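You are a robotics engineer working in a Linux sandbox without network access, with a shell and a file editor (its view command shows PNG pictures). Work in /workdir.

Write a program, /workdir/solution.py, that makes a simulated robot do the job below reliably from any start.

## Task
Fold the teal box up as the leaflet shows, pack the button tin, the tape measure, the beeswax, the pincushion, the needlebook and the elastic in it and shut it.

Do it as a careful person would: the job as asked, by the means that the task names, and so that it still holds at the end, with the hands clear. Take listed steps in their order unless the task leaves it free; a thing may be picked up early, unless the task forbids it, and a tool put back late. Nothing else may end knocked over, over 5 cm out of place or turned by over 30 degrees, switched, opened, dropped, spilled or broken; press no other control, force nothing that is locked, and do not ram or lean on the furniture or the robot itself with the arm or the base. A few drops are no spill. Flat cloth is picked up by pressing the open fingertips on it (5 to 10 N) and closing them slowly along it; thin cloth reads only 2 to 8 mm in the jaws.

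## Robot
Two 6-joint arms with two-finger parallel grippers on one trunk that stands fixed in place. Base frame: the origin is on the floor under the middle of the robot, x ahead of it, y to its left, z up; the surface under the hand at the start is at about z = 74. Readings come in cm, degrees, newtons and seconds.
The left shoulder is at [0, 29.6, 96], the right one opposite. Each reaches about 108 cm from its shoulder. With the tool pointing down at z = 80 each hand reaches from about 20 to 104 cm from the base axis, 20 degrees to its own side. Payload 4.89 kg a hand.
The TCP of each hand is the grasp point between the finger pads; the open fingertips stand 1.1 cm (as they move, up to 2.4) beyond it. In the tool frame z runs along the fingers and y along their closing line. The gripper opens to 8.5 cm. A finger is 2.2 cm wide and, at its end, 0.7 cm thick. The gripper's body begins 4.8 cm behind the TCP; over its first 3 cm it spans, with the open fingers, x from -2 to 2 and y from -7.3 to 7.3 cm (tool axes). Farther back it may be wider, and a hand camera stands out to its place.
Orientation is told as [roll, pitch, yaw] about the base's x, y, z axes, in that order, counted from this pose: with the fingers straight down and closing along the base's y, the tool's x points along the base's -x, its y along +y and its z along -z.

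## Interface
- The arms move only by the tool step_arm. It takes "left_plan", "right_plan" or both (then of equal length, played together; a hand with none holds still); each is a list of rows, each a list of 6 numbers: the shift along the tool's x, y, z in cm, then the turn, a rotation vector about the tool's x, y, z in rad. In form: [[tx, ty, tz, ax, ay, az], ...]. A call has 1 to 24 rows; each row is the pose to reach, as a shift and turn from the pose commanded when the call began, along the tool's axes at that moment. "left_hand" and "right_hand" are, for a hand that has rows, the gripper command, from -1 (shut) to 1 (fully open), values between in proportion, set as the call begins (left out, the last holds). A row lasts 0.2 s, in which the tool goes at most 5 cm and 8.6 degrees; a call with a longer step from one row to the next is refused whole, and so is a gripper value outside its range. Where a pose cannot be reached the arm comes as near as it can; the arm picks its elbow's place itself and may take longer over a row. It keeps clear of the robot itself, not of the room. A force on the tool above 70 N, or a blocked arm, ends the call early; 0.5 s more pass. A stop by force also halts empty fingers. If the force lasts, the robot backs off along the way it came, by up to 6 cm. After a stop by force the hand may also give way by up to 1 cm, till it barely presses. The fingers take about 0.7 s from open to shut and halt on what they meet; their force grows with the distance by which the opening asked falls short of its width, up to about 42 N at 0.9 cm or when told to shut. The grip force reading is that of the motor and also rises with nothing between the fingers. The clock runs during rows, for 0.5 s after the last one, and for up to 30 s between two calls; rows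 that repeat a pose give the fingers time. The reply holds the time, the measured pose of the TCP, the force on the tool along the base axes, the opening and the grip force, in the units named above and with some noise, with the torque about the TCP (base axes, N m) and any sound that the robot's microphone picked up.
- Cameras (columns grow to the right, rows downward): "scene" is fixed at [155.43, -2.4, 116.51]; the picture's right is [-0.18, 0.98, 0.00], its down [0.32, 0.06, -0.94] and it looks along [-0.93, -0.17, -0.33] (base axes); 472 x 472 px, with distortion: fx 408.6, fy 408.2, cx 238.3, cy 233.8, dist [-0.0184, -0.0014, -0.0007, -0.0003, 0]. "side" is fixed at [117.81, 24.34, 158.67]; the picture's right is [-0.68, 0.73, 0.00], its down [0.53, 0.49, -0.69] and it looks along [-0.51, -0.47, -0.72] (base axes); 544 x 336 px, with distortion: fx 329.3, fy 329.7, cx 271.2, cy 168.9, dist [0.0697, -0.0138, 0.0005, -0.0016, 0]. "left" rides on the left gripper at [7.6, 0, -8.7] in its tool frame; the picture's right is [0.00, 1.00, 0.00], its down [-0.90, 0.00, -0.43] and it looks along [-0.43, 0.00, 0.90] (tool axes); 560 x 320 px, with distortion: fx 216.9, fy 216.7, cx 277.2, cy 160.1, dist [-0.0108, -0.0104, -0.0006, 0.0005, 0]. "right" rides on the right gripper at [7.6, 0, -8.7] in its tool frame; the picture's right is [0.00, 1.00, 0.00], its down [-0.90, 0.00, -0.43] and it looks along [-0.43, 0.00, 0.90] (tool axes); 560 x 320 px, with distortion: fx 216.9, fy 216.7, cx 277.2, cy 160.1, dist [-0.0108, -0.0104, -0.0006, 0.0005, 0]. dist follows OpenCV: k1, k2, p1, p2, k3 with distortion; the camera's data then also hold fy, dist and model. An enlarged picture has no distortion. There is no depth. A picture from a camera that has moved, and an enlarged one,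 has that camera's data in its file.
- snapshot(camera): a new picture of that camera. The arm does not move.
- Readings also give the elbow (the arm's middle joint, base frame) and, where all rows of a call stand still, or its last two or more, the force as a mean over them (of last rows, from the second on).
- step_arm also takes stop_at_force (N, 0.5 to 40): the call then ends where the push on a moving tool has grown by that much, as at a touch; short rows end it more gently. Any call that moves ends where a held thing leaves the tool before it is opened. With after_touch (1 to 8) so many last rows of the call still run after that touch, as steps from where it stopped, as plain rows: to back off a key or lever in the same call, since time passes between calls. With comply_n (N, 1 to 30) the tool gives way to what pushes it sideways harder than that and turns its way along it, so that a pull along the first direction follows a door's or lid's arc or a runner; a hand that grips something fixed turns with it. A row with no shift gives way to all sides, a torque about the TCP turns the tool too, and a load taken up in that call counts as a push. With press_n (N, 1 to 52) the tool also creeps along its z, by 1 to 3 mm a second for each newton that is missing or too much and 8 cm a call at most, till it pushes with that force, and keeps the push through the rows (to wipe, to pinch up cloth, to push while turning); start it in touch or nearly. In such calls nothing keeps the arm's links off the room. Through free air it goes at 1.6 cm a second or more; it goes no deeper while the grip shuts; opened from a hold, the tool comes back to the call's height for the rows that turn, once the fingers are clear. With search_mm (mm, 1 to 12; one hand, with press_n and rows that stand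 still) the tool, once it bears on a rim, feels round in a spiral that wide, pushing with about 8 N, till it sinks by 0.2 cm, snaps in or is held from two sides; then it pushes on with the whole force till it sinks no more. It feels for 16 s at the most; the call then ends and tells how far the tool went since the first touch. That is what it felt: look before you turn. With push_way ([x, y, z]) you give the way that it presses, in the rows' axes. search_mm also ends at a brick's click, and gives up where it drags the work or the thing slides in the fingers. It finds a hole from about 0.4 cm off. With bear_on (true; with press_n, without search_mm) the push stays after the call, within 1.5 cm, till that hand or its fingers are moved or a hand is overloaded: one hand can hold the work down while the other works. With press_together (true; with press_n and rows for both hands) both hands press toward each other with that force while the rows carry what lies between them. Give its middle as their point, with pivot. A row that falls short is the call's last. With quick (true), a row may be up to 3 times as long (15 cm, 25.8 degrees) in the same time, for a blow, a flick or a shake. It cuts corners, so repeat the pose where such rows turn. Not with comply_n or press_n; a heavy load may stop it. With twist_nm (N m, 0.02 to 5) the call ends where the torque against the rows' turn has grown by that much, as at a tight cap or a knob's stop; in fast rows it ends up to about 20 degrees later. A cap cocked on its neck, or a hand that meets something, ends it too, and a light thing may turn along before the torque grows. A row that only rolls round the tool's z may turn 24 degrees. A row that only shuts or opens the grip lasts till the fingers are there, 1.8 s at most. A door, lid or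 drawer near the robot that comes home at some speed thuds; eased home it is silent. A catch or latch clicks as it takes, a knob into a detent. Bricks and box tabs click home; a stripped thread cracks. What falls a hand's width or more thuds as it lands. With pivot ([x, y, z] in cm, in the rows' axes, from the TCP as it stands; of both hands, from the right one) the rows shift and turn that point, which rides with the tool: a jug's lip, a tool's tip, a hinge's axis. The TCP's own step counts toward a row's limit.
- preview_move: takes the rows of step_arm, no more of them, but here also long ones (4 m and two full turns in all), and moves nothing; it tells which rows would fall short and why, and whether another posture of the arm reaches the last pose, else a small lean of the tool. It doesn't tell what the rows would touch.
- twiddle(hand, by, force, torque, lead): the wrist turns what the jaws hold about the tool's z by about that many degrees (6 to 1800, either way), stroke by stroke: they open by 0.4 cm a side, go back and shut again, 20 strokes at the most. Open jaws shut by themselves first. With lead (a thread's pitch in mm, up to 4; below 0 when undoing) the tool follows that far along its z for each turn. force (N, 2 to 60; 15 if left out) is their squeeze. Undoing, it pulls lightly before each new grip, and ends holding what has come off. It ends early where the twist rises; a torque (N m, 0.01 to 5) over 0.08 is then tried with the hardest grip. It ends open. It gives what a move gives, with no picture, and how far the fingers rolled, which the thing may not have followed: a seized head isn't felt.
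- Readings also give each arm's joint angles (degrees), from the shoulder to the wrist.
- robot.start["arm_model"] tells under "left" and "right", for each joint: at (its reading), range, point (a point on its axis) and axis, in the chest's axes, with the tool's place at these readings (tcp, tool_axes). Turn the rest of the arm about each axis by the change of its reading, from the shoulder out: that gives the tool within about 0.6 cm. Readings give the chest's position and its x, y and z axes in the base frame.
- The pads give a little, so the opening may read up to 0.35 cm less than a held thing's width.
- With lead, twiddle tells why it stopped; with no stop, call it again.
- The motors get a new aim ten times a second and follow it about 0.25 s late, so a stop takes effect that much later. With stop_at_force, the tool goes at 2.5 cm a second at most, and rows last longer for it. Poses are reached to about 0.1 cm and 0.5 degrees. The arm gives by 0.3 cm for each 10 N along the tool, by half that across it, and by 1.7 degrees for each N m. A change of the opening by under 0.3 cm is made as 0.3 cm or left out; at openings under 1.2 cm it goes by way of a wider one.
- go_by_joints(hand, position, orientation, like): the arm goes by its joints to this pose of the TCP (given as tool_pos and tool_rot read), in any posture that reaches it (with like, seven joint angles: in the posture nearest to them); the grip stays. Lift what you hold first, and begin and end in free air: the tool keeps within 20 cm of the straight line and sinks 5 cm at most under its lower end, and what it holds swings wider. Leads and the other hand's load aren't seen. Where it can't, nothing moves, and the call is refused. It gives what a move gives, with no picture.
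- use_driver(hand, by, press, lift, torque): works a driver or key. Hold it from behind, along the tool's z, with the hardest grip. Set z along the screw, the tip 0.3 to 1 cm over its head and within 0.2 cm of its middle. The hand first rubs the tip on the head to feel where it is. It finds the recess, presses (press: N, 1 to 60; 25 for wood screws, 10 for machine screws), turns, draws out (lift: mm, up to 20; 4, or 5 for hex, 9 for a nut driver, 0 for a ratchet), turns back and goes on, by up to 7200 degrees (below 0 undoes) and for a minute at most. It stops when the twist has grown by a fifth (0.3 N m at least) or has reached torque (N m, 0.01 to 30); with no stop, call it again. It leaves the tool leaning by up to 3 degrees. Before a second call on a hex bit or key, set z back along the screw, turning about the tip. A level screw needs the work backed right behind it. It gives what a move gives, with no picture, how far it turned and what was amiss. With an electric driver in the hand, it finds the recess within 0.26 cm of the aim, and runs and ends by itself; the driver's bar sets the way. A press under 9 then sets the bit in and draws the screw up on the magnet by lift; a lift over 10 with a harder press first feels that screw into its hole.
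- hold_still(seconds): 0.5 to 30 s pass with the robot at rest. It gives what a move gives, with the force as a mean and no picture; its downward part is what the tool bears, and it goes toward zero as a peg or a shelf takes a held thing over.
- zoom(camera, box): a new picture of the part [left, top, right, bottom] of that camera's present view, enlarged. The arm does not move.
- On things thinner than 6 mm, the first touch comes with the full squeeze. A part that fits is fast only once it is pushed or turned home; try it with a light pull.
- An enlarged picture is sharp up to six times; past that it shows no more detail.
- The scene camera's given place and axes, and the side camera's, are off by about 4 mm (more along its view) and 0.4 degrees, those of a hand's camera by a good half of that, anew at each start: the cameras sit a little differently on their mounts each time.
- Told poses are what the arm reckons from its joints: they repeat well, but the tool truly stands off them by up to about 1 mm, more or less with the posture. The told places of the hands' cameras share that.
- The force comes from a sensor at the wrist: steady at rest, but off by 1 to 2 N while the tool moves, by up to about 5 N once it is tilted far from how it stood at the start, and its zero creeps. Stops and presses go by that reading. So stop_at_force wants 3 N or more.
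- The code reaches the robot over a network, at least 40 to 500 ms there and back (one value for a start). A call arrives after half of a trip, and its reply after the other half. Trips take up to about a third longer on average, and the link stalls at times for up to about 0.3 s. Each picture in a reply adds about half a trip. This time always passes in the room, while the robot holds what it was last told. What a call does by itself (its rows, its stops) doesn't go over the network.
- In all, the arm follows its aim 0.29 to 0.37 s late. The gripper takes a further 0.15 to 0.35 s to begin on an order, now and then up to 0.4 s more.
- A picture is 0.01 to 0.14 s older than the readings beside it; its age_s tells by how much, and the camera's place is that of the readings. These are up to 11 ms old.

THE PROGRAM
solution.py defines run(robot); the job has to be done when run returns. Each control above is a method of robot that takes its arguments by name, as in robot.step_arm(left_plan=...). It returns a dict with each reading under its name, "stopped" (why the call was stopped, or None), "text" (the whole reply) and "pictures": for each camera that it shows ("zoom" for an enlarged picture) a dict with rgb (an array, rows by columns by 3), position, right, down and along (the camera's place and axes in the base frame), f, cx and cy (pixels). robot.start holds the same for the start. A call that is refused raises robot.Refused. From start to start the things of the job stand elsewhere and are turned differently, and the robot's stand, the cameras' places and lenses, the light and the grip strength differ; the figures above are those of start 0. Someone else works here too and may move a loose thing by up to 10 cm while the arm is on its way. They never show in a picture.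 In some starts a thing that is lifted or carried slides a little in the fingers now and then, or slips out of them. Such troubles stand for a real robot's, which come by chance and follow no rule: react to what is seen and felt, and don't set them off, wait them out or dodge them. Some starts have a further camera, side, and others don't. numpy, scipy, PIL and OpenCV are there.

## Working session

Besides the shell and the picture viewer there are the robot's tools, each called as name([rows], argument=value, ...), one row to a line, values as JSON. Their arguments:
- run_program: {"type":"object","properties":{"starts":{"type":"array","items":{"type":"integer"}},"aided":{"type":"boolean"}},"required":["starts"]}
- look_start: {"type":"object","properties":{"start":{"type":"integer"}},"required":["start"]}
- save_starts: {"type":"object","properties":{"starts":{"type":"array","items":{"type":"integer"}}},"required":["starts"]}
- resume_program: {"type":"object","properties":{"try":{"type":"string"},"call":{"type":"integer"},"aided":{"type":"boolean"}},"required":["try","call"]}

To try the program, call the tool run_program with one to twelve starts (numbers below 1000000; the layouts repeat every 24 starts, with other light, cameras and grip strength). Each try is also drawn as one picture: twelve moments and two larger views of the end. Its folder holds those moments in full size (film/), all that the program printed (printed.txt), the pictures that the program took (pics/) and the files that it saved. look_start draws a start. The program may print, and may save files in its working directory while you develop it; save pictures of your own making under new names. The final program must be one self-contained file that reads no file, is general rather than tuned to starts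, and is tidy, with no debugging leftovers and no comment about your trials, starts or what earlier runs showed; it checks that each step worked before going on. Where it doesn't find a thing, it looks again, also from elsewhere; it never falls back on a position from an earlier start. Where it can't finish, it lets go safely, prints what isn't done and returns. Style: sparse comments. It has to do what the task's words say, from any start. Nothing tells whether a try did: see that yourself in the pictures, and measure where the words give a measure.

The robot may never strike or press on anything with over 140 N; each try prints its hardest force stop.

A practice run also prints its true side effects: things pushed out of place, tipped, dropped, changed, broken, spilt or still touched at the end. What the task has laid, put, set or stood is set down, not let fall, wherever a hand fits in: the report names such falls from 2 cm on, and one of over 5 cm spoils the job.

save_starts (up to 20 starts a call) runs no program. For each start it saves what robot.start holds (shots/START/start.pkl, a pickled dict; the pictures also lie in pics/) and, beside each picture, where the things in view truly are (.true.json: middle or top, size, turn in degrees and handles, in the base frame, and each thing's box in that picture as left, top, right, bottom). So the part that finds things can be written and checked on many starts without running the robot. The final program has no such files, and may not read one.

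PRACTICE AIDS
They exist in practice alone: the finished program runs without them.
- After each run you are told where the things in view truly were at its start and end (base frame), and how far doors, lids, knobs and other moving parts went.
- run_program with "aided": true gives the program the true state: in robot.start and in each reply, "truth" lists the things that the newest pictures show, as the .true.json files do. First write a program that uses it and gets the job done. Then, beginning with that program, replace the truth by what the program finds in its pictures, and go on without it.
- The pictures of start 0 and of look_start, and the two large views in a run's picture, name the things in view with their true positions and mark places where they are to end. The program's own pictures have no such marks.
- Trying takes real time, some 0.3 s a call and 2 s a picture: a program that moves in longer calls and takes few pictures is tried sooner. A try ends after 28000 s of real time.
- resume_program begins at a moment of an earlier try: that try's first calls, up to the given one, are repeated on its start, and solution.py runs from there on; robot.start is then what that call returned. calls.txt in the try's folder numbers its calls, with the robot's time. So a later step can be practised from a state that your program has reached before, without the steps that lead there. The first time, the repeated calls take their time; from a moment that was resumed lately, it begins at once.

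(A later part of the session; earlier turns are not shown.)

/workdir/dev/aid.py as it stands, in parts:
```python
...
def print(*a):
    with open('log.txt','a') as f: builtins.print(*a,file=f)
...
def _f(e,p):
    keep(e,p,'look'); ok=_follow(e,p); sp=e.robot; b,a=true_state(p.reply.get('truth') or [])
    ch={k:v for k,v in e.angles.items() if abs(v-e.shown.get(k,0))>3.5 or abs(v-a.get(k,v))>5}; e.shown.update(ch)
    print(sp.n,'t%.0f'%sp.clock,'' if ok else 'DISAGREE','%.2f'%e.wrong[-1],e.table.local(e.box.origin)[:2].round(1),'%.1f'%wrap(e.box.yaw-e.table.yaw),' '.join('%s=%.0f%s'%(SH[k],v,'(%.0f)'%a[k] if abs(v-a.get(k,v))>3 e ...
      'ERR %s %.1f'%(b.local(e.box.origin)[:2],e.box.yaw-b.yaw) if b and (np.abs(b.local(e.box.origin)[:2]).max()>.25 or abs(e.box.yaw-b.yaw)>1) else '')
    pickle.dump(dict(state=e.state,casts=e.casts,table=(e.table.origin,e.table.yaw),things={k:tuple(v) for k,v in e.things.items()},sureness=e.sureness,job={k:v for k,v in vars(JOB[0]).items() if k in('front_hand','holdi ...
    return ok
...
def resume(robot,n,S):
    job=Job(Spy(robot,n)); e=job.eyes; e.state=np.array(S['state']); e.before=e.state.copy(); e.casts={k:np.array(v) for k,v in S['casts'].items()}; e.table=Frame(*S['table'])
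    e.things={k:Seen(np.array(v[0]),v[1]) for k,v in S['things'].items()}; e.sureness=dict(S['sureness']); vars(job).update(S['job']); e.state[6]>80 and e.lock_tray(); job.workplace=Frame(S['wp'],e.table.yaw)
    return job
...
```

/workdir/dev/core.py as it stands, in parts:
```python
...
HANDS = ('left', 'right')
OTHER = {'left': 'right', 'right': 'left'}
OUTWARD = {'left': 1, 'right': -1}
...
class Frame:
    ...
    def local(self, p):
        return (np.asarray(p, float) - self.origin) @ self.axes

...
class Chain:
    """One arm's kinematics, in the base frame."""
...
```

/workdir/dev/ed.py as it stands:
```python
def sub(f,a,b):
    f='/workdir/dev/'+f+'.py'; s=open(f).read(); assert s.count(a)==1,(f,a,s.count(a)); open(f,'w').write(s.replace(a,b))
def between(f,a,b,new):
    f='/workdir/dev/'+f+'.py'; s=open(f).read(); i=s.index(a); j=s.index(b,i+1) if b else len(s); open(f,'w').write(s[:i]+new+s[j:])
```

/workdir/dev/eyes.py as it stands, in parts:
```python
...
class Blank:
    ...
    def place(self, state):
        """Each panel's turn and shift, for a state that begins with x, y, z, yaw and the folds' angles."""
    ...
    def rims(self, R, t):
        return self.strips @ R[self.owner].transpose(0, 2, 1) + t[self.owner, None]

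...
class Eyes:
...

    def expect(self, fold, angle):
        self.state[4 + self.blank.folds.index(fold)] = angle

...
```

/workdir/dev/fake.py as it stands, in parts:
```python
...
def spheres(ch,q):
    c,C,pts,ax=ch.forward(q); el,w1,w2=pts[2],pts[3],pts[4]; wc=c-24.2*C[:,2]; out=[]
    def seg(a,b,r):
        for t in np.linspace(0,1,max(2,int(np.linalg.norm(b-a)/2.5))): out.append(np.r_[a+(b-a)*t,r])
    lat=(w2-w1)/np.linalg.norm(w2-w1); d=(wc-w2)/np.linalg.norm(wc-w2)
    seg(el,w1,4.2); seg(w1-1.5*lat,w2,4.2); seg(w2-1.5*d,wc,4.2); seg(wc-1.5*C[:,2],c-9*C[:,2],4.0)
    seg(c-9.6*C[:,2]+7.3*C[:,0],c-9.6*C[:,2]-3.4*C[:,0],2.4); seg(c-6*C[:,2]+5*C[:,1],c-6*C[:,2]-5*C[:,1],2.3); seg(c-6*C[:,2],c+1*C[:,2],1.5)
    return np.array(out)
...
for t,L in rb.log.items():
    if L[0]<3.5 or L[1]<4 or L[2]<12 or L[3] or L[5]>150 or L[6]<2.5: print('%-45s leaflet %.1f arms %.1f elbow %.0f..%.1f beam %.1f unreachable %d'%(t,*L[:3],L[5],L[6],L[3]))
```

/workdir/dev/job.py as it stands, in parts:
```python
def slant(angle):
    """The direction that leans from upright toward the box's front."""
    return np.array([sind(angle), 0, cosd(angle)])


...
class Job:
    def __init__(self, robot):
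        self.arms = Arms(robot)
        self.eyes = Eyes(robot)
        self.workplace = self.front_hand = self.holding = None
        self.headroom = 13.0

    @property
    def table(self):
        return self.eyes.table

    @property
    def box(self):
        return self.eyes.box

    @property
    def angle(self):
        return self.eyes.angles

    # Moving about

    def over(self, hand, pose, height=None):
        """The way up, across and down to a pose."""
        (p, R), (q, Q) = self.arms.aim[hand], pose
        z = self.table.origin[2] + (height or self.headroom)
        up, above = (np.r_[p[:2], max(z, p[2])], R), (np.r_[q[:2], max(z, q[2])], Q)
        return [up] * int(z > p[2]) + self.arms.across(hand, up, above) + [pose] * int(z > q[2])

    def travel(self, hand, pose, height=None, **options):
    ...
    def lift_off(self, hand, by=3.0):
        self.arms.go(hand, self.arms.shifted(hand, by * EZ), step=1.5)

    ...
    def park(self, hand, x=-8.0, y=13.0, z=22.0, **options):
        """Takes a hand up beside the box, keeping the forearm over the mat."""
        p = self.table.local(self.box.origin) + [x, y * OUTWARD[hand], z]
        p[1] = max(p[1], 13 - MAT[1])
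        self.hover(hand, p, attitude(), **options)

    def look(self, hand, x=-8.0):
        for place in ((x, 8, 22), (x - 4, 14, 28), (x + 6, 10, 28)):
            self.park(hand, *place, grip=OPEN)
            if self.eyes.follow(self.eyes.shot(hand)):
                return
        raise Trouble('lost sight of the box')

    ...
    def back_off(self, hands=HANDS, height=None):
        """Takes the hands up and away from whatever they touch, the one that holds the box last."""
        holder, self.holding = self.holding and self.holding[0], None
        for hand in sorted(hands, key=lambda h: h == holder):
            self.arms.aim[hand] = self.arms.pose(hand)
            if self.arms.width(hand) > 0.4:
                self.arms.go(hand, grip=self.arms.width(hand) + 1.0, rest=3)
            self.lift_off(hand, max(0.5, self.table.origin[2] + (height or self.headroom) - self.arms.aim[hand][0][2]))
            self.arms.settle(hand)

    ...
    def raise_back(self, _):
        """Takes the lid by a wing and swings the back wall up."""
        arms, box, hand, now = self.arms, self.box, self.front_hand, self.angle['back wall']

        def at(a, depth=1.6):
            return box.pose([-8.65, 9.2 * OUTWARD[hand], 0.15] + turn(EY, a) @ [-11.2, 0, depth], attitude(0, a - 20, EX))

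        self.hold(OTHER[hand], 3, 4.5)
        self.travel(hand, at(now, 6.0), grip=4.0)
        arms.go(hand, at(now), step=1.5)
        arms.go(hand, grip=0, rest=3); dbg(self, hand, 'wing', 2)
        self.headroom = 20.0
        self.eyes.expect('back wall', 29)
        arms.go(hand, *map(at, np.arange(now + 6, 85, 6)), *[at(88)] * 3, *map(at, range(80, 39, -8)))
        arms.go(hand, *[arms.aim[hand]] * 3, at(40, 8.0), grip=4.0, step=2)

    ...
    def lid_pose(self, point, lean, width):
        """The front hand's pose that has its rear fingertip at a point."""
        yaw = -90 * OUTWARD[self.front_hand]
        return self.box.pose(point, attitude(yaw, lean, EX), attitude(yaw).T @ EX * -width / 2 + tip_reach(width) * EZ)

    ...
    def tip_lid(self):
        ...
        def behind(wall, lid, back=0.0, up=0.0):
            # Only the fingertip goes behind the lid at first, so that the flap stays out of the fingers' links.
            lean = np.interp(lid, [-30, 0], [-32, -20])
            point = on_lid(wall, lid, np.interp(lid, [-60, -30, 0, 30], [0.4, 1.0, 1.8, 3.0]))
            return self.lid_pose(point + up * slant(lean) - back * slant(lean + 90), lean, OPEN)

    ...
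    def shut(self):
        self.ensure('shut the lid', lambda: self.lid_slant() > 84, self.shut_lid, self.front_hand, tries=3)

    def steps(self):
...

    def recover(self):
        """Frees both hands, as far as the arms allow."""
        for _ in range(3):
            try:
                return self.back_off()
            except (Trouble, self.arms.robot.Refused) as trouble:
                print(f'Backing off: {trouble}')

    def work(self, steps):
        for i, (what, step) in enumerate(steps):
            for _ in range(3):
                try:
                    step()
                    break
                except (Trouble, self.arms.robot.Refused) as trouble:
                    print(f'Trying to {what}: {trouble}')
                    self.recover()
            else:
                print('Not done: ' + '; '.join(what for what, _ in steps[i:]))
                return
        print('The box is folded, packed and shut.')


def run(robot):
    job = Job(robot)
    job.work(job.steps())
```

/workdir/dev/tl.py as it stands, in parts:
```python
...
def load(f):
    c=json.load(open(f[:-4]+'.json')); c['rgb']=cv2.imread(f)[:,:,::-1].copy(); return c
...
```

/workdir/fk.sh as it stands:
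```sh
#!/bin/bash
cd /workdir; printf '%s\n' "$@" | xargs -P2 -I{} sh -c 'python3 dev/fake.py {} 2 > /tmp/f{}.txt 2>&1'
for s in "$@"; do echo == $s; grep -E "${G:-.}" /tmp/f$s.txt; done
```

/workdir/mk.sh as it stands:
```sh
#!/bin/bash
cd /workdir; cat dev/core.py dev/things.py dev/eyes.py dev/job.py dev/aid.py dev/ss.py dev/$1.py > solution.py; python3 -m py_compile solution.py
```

```bash
cd /workdir; for s in 17 41; do echo == $s; tail -16 runs/056_start$s/log.txt | cut -c1-200; done; for d in runs/056_*; do echo == $d; grep -v '^[0-9]\|click\|left the tool' $d/log.txt | cut -c1-150 | head -8; done
```

```text
== 17
 ! 347 left hand out of reach, approached as far as the arm can: row 1 (row 1: the arm would meet the other arm; short by 1.3 cm and 0.0 degrees)']
Backing off: the left hand fell short
 ! 349 left hand out of reach, approached as far as the arm can: row 1 (row 1: the arm would meet the other arm; short by 1.3 cm and 0.0 degrees)']
Backing off: the left hand fell short
 ! 350 left hand out of reach, approached as far as the arm can: row 1 (row 1: the arm would meet the other arm; short by 3.1 cm and 0.0 degrees)']
 ! 352 right hand out of reach, approached as far as the arm can: row 1 (row 1: the arm would meet the other arm; short by 1.4 cm and 5.0 degrees)']
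shut the lid: the right hand fell short
 ! 354 left hand out of reach, approached as far as the arm can: row 1 (row 1: the arm would meet the other arm; short by 1.3 cm and 0.0 degrees)']
Trying to shut the lid: the left hand fell short
 ! 356 left hand out of reach, approached as far as the arm can: row 1 (row 1: the arm would meet the other arm; short by 1.3 cm and 0.0 degrees)']
Backing off: the left hand fell short
 ! 358 left hand out of reach, approached as far as the arm can: row 1 (row 1: the arm would meet the other arm; short by 1.3 cm and 0.0 degrees)']
Backing off: the left hand fell short
 ! 360 left hand out of reach, approached as far as the arm can: row 1 (row 1: the arm would meet the other arm; short by 1.3 cm and 0.0 degrees)']
Backing off: the left hand fell short
Not done: shut the lid
== 41
 ! 349 left hand out of reach, approached as far as the arm can: row 1 (row 1: the arm would meet the other arm; short by 1.4 cm and 0.0 degrees)']
Backing off: the left hand fell short
 ! 351 left hand out of reach, approached as far as the arm can: row 1 (row 1: the arm would meet the other arm; short by 1.4 cm and 0.0 degrees)']
Backing off: the left hand fell short
 ! 352 left hand out of reach, approached as far as the arm can: row 1 (row 1: the arm would meet the other arm; short by 3.8 cm and 0.0 degrees)']
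 ! 353 right hand out of reach, approached as far as the arm can: row 1 (row 1: the arm would meet the other arm; short by 1.6 cm and 6.0 degrees)']
shut the lid: the right hand fell short
 ! 355 left hand out of reach, approached as far as the arm can: row 1 (row 1: the arm would meet the other arm; short by 1.4 cm and 0.0 degrees)']
Trying to shut the lid: the left hand fell short
 ! 357 left hand out of reach, approached as far as the arm can: row 1 (row 1: the arm would meet the other arm; short by 1.4 cm and 0.0 degrees)']
Backing off: the left hand fell short
 ! 359 left hand out of reach, approached as far as the arm can: row 1 (row 1: the arm would meet the other arm; short by 1.4 cm and 0.0 degrees)']
Backing off: the left hand fell short
 ! 361 left hand out of reach, approached as far as the arm can: row 1 (row 1: the arm would meet the other arm; short by 1.4 cm and 0.0 degrees)']
Backing off: the left hand fell short
Not done: shut the lid
== runs/056_start17
 ! 331 right hand out of reach, approached as far as the arm can: row 12 (row 12: the arm would meet the other arm; short by 1.0 cm and 4.0 degrees)']
shut the lid: the right hand fell short
 ! 333 left hand out of reach, approached as far as the arm can: row 1 (row 1: the arm would meet the other arm; short by 1.2 cm and 0.0 degrees)']
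Trying to shut the lid: the left hand fell short
 ! 335 left hand out of reach, approached as far as the arm can: row 1 (row 1: the arm would meet the other arm; short by 1.3 cm and 0.0 degrees)']
Backing off: the left hand fell short
 ! 337 left hand out of reach, approached as far as the arm can: row 1 (row 1: the arm would meet the other arm; short by 1.3 cm and 0.0 degrees)']
Backing off: the left hand fell short
== runs/056_start4
The box is folded, packed and shut.
== runs/056_start41
 ! 333 right hand out of reach, approached as far as the arm can: row 12 (row 12: the arm would meet the other arm; short by 1.2 cm and 4.0 degrees)']
shut the lid: the right hand fell short
 ! 335 left hand out of reach, approached as far as the arm can: row 1 (row 1: the arm would meet the other arm; short by 1.4 cm and 0.0 degrees)']
Trying to shut the lid: the left hand fell short
 ! 337 left hand out of reach, approached as far as the arm can: row 1 (row 1: the arm would meet the other arm; short by 1.4 cm and 0.0 degrees)']
Backing off: the left hand fell short
 ! 339 left hand out of reach, approached as far as the arm can: row 1 (row 1: the arm would meet the other arm; short by 1.4 cm and 0.0 degrees)']
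Backing off: the left hand fell short
== runs/056_start5
pack the pincushion: it is not where it was
The box is folded, packed and shut.
== runs/056_start8
The box is folded, packed and shut.
== runs/056_start9
pack the tape measure: it is not where it was
The box is folded, packed and shut.
```

```bash
cd /workdir && sed -n '322,334p' runs/056_start17/calls.txt | cut -c1-120; ls runs/056_start17/ | grep -v '^[LS][0-9]'; python3 - <<'P'
import cv2,glob,numpy as np
F=sorted(glob.glob('runs/056_start17/film/*'))
print(F)
im=cv2.imread('runs/056_start17/film.png'); print(im.shape)
cv2.imwrite('dev/a.png',im[-im.shape[0]*45//100:])
P
```

```text
322 781.9 s step_arm
323 785.0 s step_arm
324 786.6 s step_arm
325 789.7 s step_arm
326 791.8 s step_arm
327 793.6 s step_arm
328 795.5 s step_arm
329 795.7 s snapshot
330 801.0 s step_arm
331 804.4 s step_arm
332 806.1 s step_arm
333 807.1 s step_arm
334 808.8 s step_arm
calls.txt
film
film.png
log.txt
pics
printed.txt
solution.py
['runs/056_start17/film/00_0s.png', 'runs/056_start17/film/01_37s.png', 'runs/056_start17/film/02_62s.png', 'runs/056_start17/film/03_103s.png', 'runs/056_start17/film/04_141s.png', 'runs/056_start17/film/05_205s.png', 'runs/056_start17/film/06_259s.png', 'runs/056_start17/film/07_364s.png', 'runs/056_start17/film/08_454s.png', 'runs/056_start17/film/09_632s.png', 'runs/056_start17/film/10_741s.png', 'runs/056_start17/film/11_843s.png']
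(1000, 1280, 3)
```

View /workdir/dev/a.png

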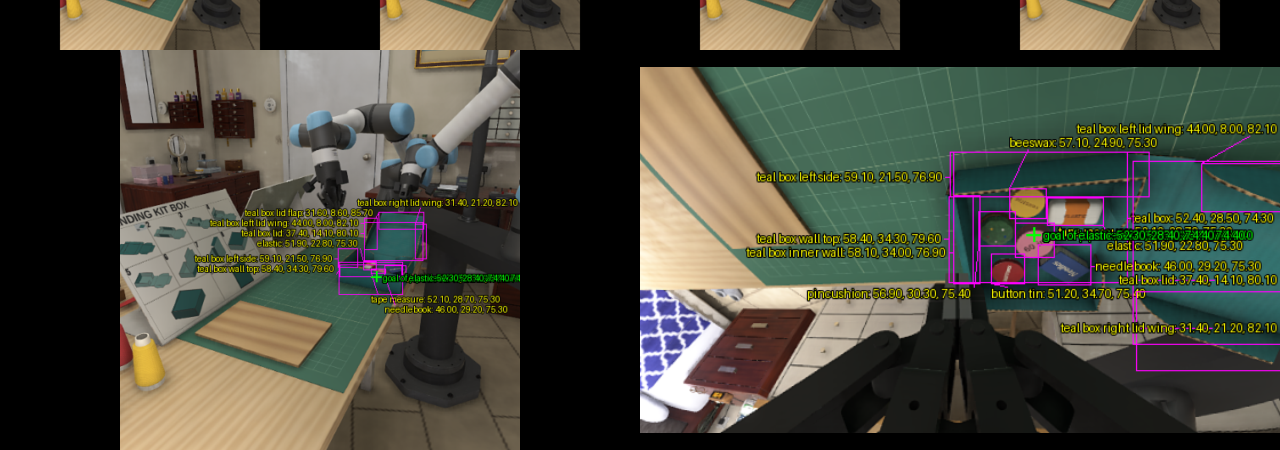

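```bash
cd /workdir && python3 - <<'P'
import sys; sys.path.insert(0,'dev')
from ed import *
sub('fake',"    seg(el,w1,4.2);","    seg(pts[1],el+13.8*lat,5.4); seg(el,el+14.5*lat,5.8); seg(el,w1,4.2);")
P
G='arms (-|[0-5]\.)' ./fk.sh 17 5; python3 - <<'P'
import pickle,re,sys
exec(open('/workdir/dev/core.py').read())
np.set_printoptions(precision=1,suppress=True,linewidth=200)
S=pickle.load(open('/workdir/shots/17/start.pkl','rb')); C={h:Chain(S,h) for h in HANDS}
s=pickle.load(open('/workdir/runs/056_start17/S329.pkl','rb')); T=Frame(*s['table']); B=Frame(s['state'][:3],s['state'][3])
for h in HANDS: print(h,B.local(C[h].points[0]))
print(T.local(B.origin))
P
```

```text
== 17
travel<hover<park                             leaflet 7.4 arms 2.2 elbow 24..147.9 beam 10.1 unreachable 0
travel<lift_edge<fold_panel                   leaflet 2.9 arms 2.3 elbow 54..155.2 beam 7.9 unreachable 0
fold_panel<wall<fold_side                     leaflet 2.7 arms 3.8 elbow 55..144.7 beam 10.1 unreachable 0
travel<start_ear<turn_in                      leaflet 7.3 arms 4.6 elbow 12..147.0 beam 10.1 unreachable 0
tuck_front<roll<fold_front                    leaflet 25.9 arms 2.1 elbow 91..117.1 beam 10.1 unreachable 0
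lift_off<tuck_front<roll                      leaflet 26.8 arms 2.5 elbow 99..115.5 beam 10.1 unreachable 0
lift_edge<fold_panel<crease_lid               leaflet 5.8 arms 5.9 elbow 99..154.5 beam 8.6 unreachable 0
fold_panel<crease_lid                         leaflet 5.4 arms 3.4 elbow 99..155.4 beam 8.1 unreachable 0
lift_edge<fold_panel<flap                     leaflet 29.9 arms 2.4 elbow 99..129.7 beam 8.2 unreachable 0
fold_panel<flap<crease_lid                    leaflet 29.6 arms 2.1 elbow 99..130.1 beam 8.2 unreachable 0
raise_back<fold_back                          leaflet 35.7 arms 4.8 elbow 99..150.3 beam 7.2 unreachable 0
travel<hold_corner<tip_lid                    leaflet 3.5 arms -0.5 elbow 35..81.3 beam 10.1 unreachable 0
hold_corner<tip_lid<shut_lid                  leaflet 3.2 arms -0.6 elbow 40..40.1 beam 10.1 unreachable 0
tip_lid<shut_lid<shut                         leaflet 32.4 arms -0.4 elbow 99..130.1 beam 10.1 unreachable 0
lift_off<release<back_up                      leaflet 3.8 arms 4.0 elbow 38..39.5 beam 10.1 unreachable 0
lead_flap<shut_lid<shut                       leaflet 30.3 arms 3.4 elbow 99..128.1 beam 10.1 unreachable 0
shut_lid<shut                                 leaflet 10.5 arms 3.5 elbow 99..128.7 beam 10.1 unreachable 0
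lift_off<shut_lid<shut                        leaflet 32.4 arms 3.7 elbow 99..127.8 beam 10.1 unreachable 0
== 5
travel<lift_edge<fold_panel                   leaflet 3.4 arms 4.0 elbow 60..145.4 beam 2.2 unreachable 0
fold_panel<wall<fold_side                     leaflet 3.6 arms 3.8 elbow 89..114.4 beam 10.1 unreachable 0
tuck_front<roll<fold_front                    leaflet 16.7 arms 2.0 elbow 42..92.6 beam 10.1 unreachable 0
lift_off<tuck_front<roll                      leaflet 17.8 arms 2.5 elbow 87..89.1 beam 10.1 unreachable 0
fold_panel<crease_lid                         leaflet 4.8 arms 3.4 elbow 99..145.2 beam 10.1 unreachable 0
lift_edge<fold_panel<flap                     leaflet 31.0 arms 2.8 elbow 99..112.4 beam 3.1 unreachable 0
fold_panel<flap<crease_lid                    leaflet 31.2 arms 2.1 elbow 99..112.8 beam 2.2 unreachable 0
raise_back<fold_back                          leaflet 6.5 arms 4.8 elbow 65..154.3 beam 10.1 unreachable 0
lead_flap<shut_lid<shut                       leaflet 15.5 arms 3.4 elbow 66..110.4 beam 10.1 unreachable 0
shut_lid<shut                                 leaflet 15.2 arms 3.5 elbow 99..127.7 beam 10.1 unreachable 0
lift_off<shut_lid<shut                        leaflet 15.5 arms 3.7 elbow 99..109.9 beam 10.1 unreachable 0
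left [-24.1  41.9  21.9]
right [-82.4 -18.6  21.9]
[36.3 -8.7  0. ]
```

```bash
cd /workdir && python3 - <<'P'
import sys; sys.path.insert(0,'dev')
from ed import *
sub('job',"""            return self.lid_pose(point + up * slant(lean)""","""            # A left hand keeps to the left, from under the right arm's elbow.
            point[1] = np.interp(lid, [0, 50], [6, 0]) * (hand == 'left')
            return self.lid_pose(point + up * slant(lean)""")
sub('fake',"L[1]<4 or","L[1]<4 or os.environ.get('ALL') or")
P
ALL=1 G='lid|corner|back_up' ./fk.sh 17
```

```text
== 17
travel<slide<place_blank                      leaflet 8.7 arms 8.4 elbow 39..131.2 beam 10.1 unreachable 0
slide<place_blank                             leaflet 13.9 arms 11.9 elbow 83..135.9 beam 10.1 unreachable 0
travel<hold<crease_lid                        leaflet 6.9 arms 6.1 elbow 98..151.4 beam 10.1 unreachable 0
hold<crease_lid                               leaflet 6.9 arms 12.8 elbow 99..151.4 beam 10.1 unreachable 0
lift_edge<fold_panel<crease_lid               leaflet 5.8 arms 5.9 elbow 99..154.5 beam 8.6 unreachable 0
fold_panel<crease_lid                         leaflet 5.4 arms 3.4 elbow 99..155.4 beam 8.1 unreachable 0
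fold_panel<flap<crease_lid                    leaflet 29.6 arms 2.1 elbow 99..130.1 beam 8.2 unreachable 0
slide<place_blank<fold_back                   leaflet 18.1 arms 9.7 elbow 99..135.5 beam 10.1 unreachable 0
travel<tip_lid<shut_lid                       leaflet 30.2 arms 11.9 elbow 99..132.1 beam 10.1 unreachable 0
travel<hold_corner<tip_lid                    leaflet 3.5 arms 5.3 elbow 35..81.3 beam 10.1 unreachable 0
hold_corner<tip_lid<shut_lid                  leaflet 3.2 arms 5.3 elbow 40..40.1 beam 10.1 unreachable 0
tip_lid<shut_lid<shut                         leaflet 32.4 arms 5.5 elbow 99..138.6 beam 9.1 unreachable 0
lift_off<release<back_up                      leaflet 3.8 arms 4.0 elbow 38..39.5 beam 10.1 unreachable 0
back_up<shut_lid<shut                         leaflet 4.5 arms 6.2 elbow 34..115.6 beam 10.1 unreachable 0
lead_flap<shut_lid<shut                       leaflet 30.3 arms 3.4 elbow 99..128.1 beam 10.1 unreachable 0
shut_lid<shut                                 leaflet 10.5 arms 3.5 elbow 99..128.7 beam 10.1 unreachable 0
lift_off<shut_lid<shut                        leaflet 32.4 arms 3.7 elbow 99..127.8 beam 10.1 unreachable 0
```

```bash
cd /workdir && python3 - <<'P'
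import sys; sys.path.insert(0,'dev')
from ed import *
sub('job',"        self.headroom = 13.0\n","")
sub('job',"        self.headroom = 20.0\n","")
sub('job',"""    # Moving about
""","""    @property
    def headroom(self):
        return max(13.0, self.eyes.top - self.table.origin[2] + 5.3)

    # Moving about
""")
sub('eyes',"""    def expect(self, fold""","""    @property
    def top(self):
        return self.blank.rims(*self.blank.place(self.state))[..., 2].max()

    def expect(self, fold""")
sub('job',"[x, y * OUTWARD[hand], z]","[x, y * OUTWARD[hand], max(z, self.headroom)]")
sub('job',"""            self.lift_off(hand, max(0.5, self.table.origin[2] + (height or self.headroom) - self.arms.aim[hand][0][2]))
""","""            rise = self.table.origin[2] + (height or self.headroom) - self.arms.aim[hand][0][2]
            if rise > 0:
                self.lift_off(hand, rise)
""")
between('job',"    def recover(self):","def run(robot)",'''    def recover(self):
        """Frees both hands, as far as the arms allow."""
        for hands in (HANDS, HANDS[::-1], HANDS):
            try:
                return self.back_off(hands)
            except (Trouble, self.arms.robot.Refused) as trouble:
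                print(f'Backing off: {trouble}')

    def work(self, steps):
        for i, (what, step) in enumerate(steps):
            for attempt in range(3):
                try:
                    if attempt and self.workplace:
                        self.park(OTHER[self.front_hand], -12, 20)
                        self.look(self.front_hand)
                    step()
                    break
                except (Trouble, self.arms.robot.Refused) as trouble:
                    print(f'Trying to {what}: {trouble}')
                    self.recover()
            else:
                print('Not done: ' + '; '.join(what for what, _ in steps[i:]))
                return
        print('The box is folded, packed and shut.')


''')
sub('aid',"if k in('front_hand','holding','headroom')","if k in('front_hand','holding')")
sub('aid',"vars(job).update(S['job']);","vars(job).update({k:v for k,v in S['job'].items() if k!='headroom'});")
P
G='TROUBLE|Trying|Not|NOREACH|\.\.15[6-9]|\.\.16|unreachable [1-9]|leaflet (-|0|1\.)|arms (-|0|1\.)|beam (-|0|1\.)|time|Error' ./fk.sh 17 5 0 1; ./mk.sh x5
```

```text
== 17
time 625 calls 236
== 5
time 605 calls 233
== 0
time 605 calls 233
== 1
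time 606 calls 233
```

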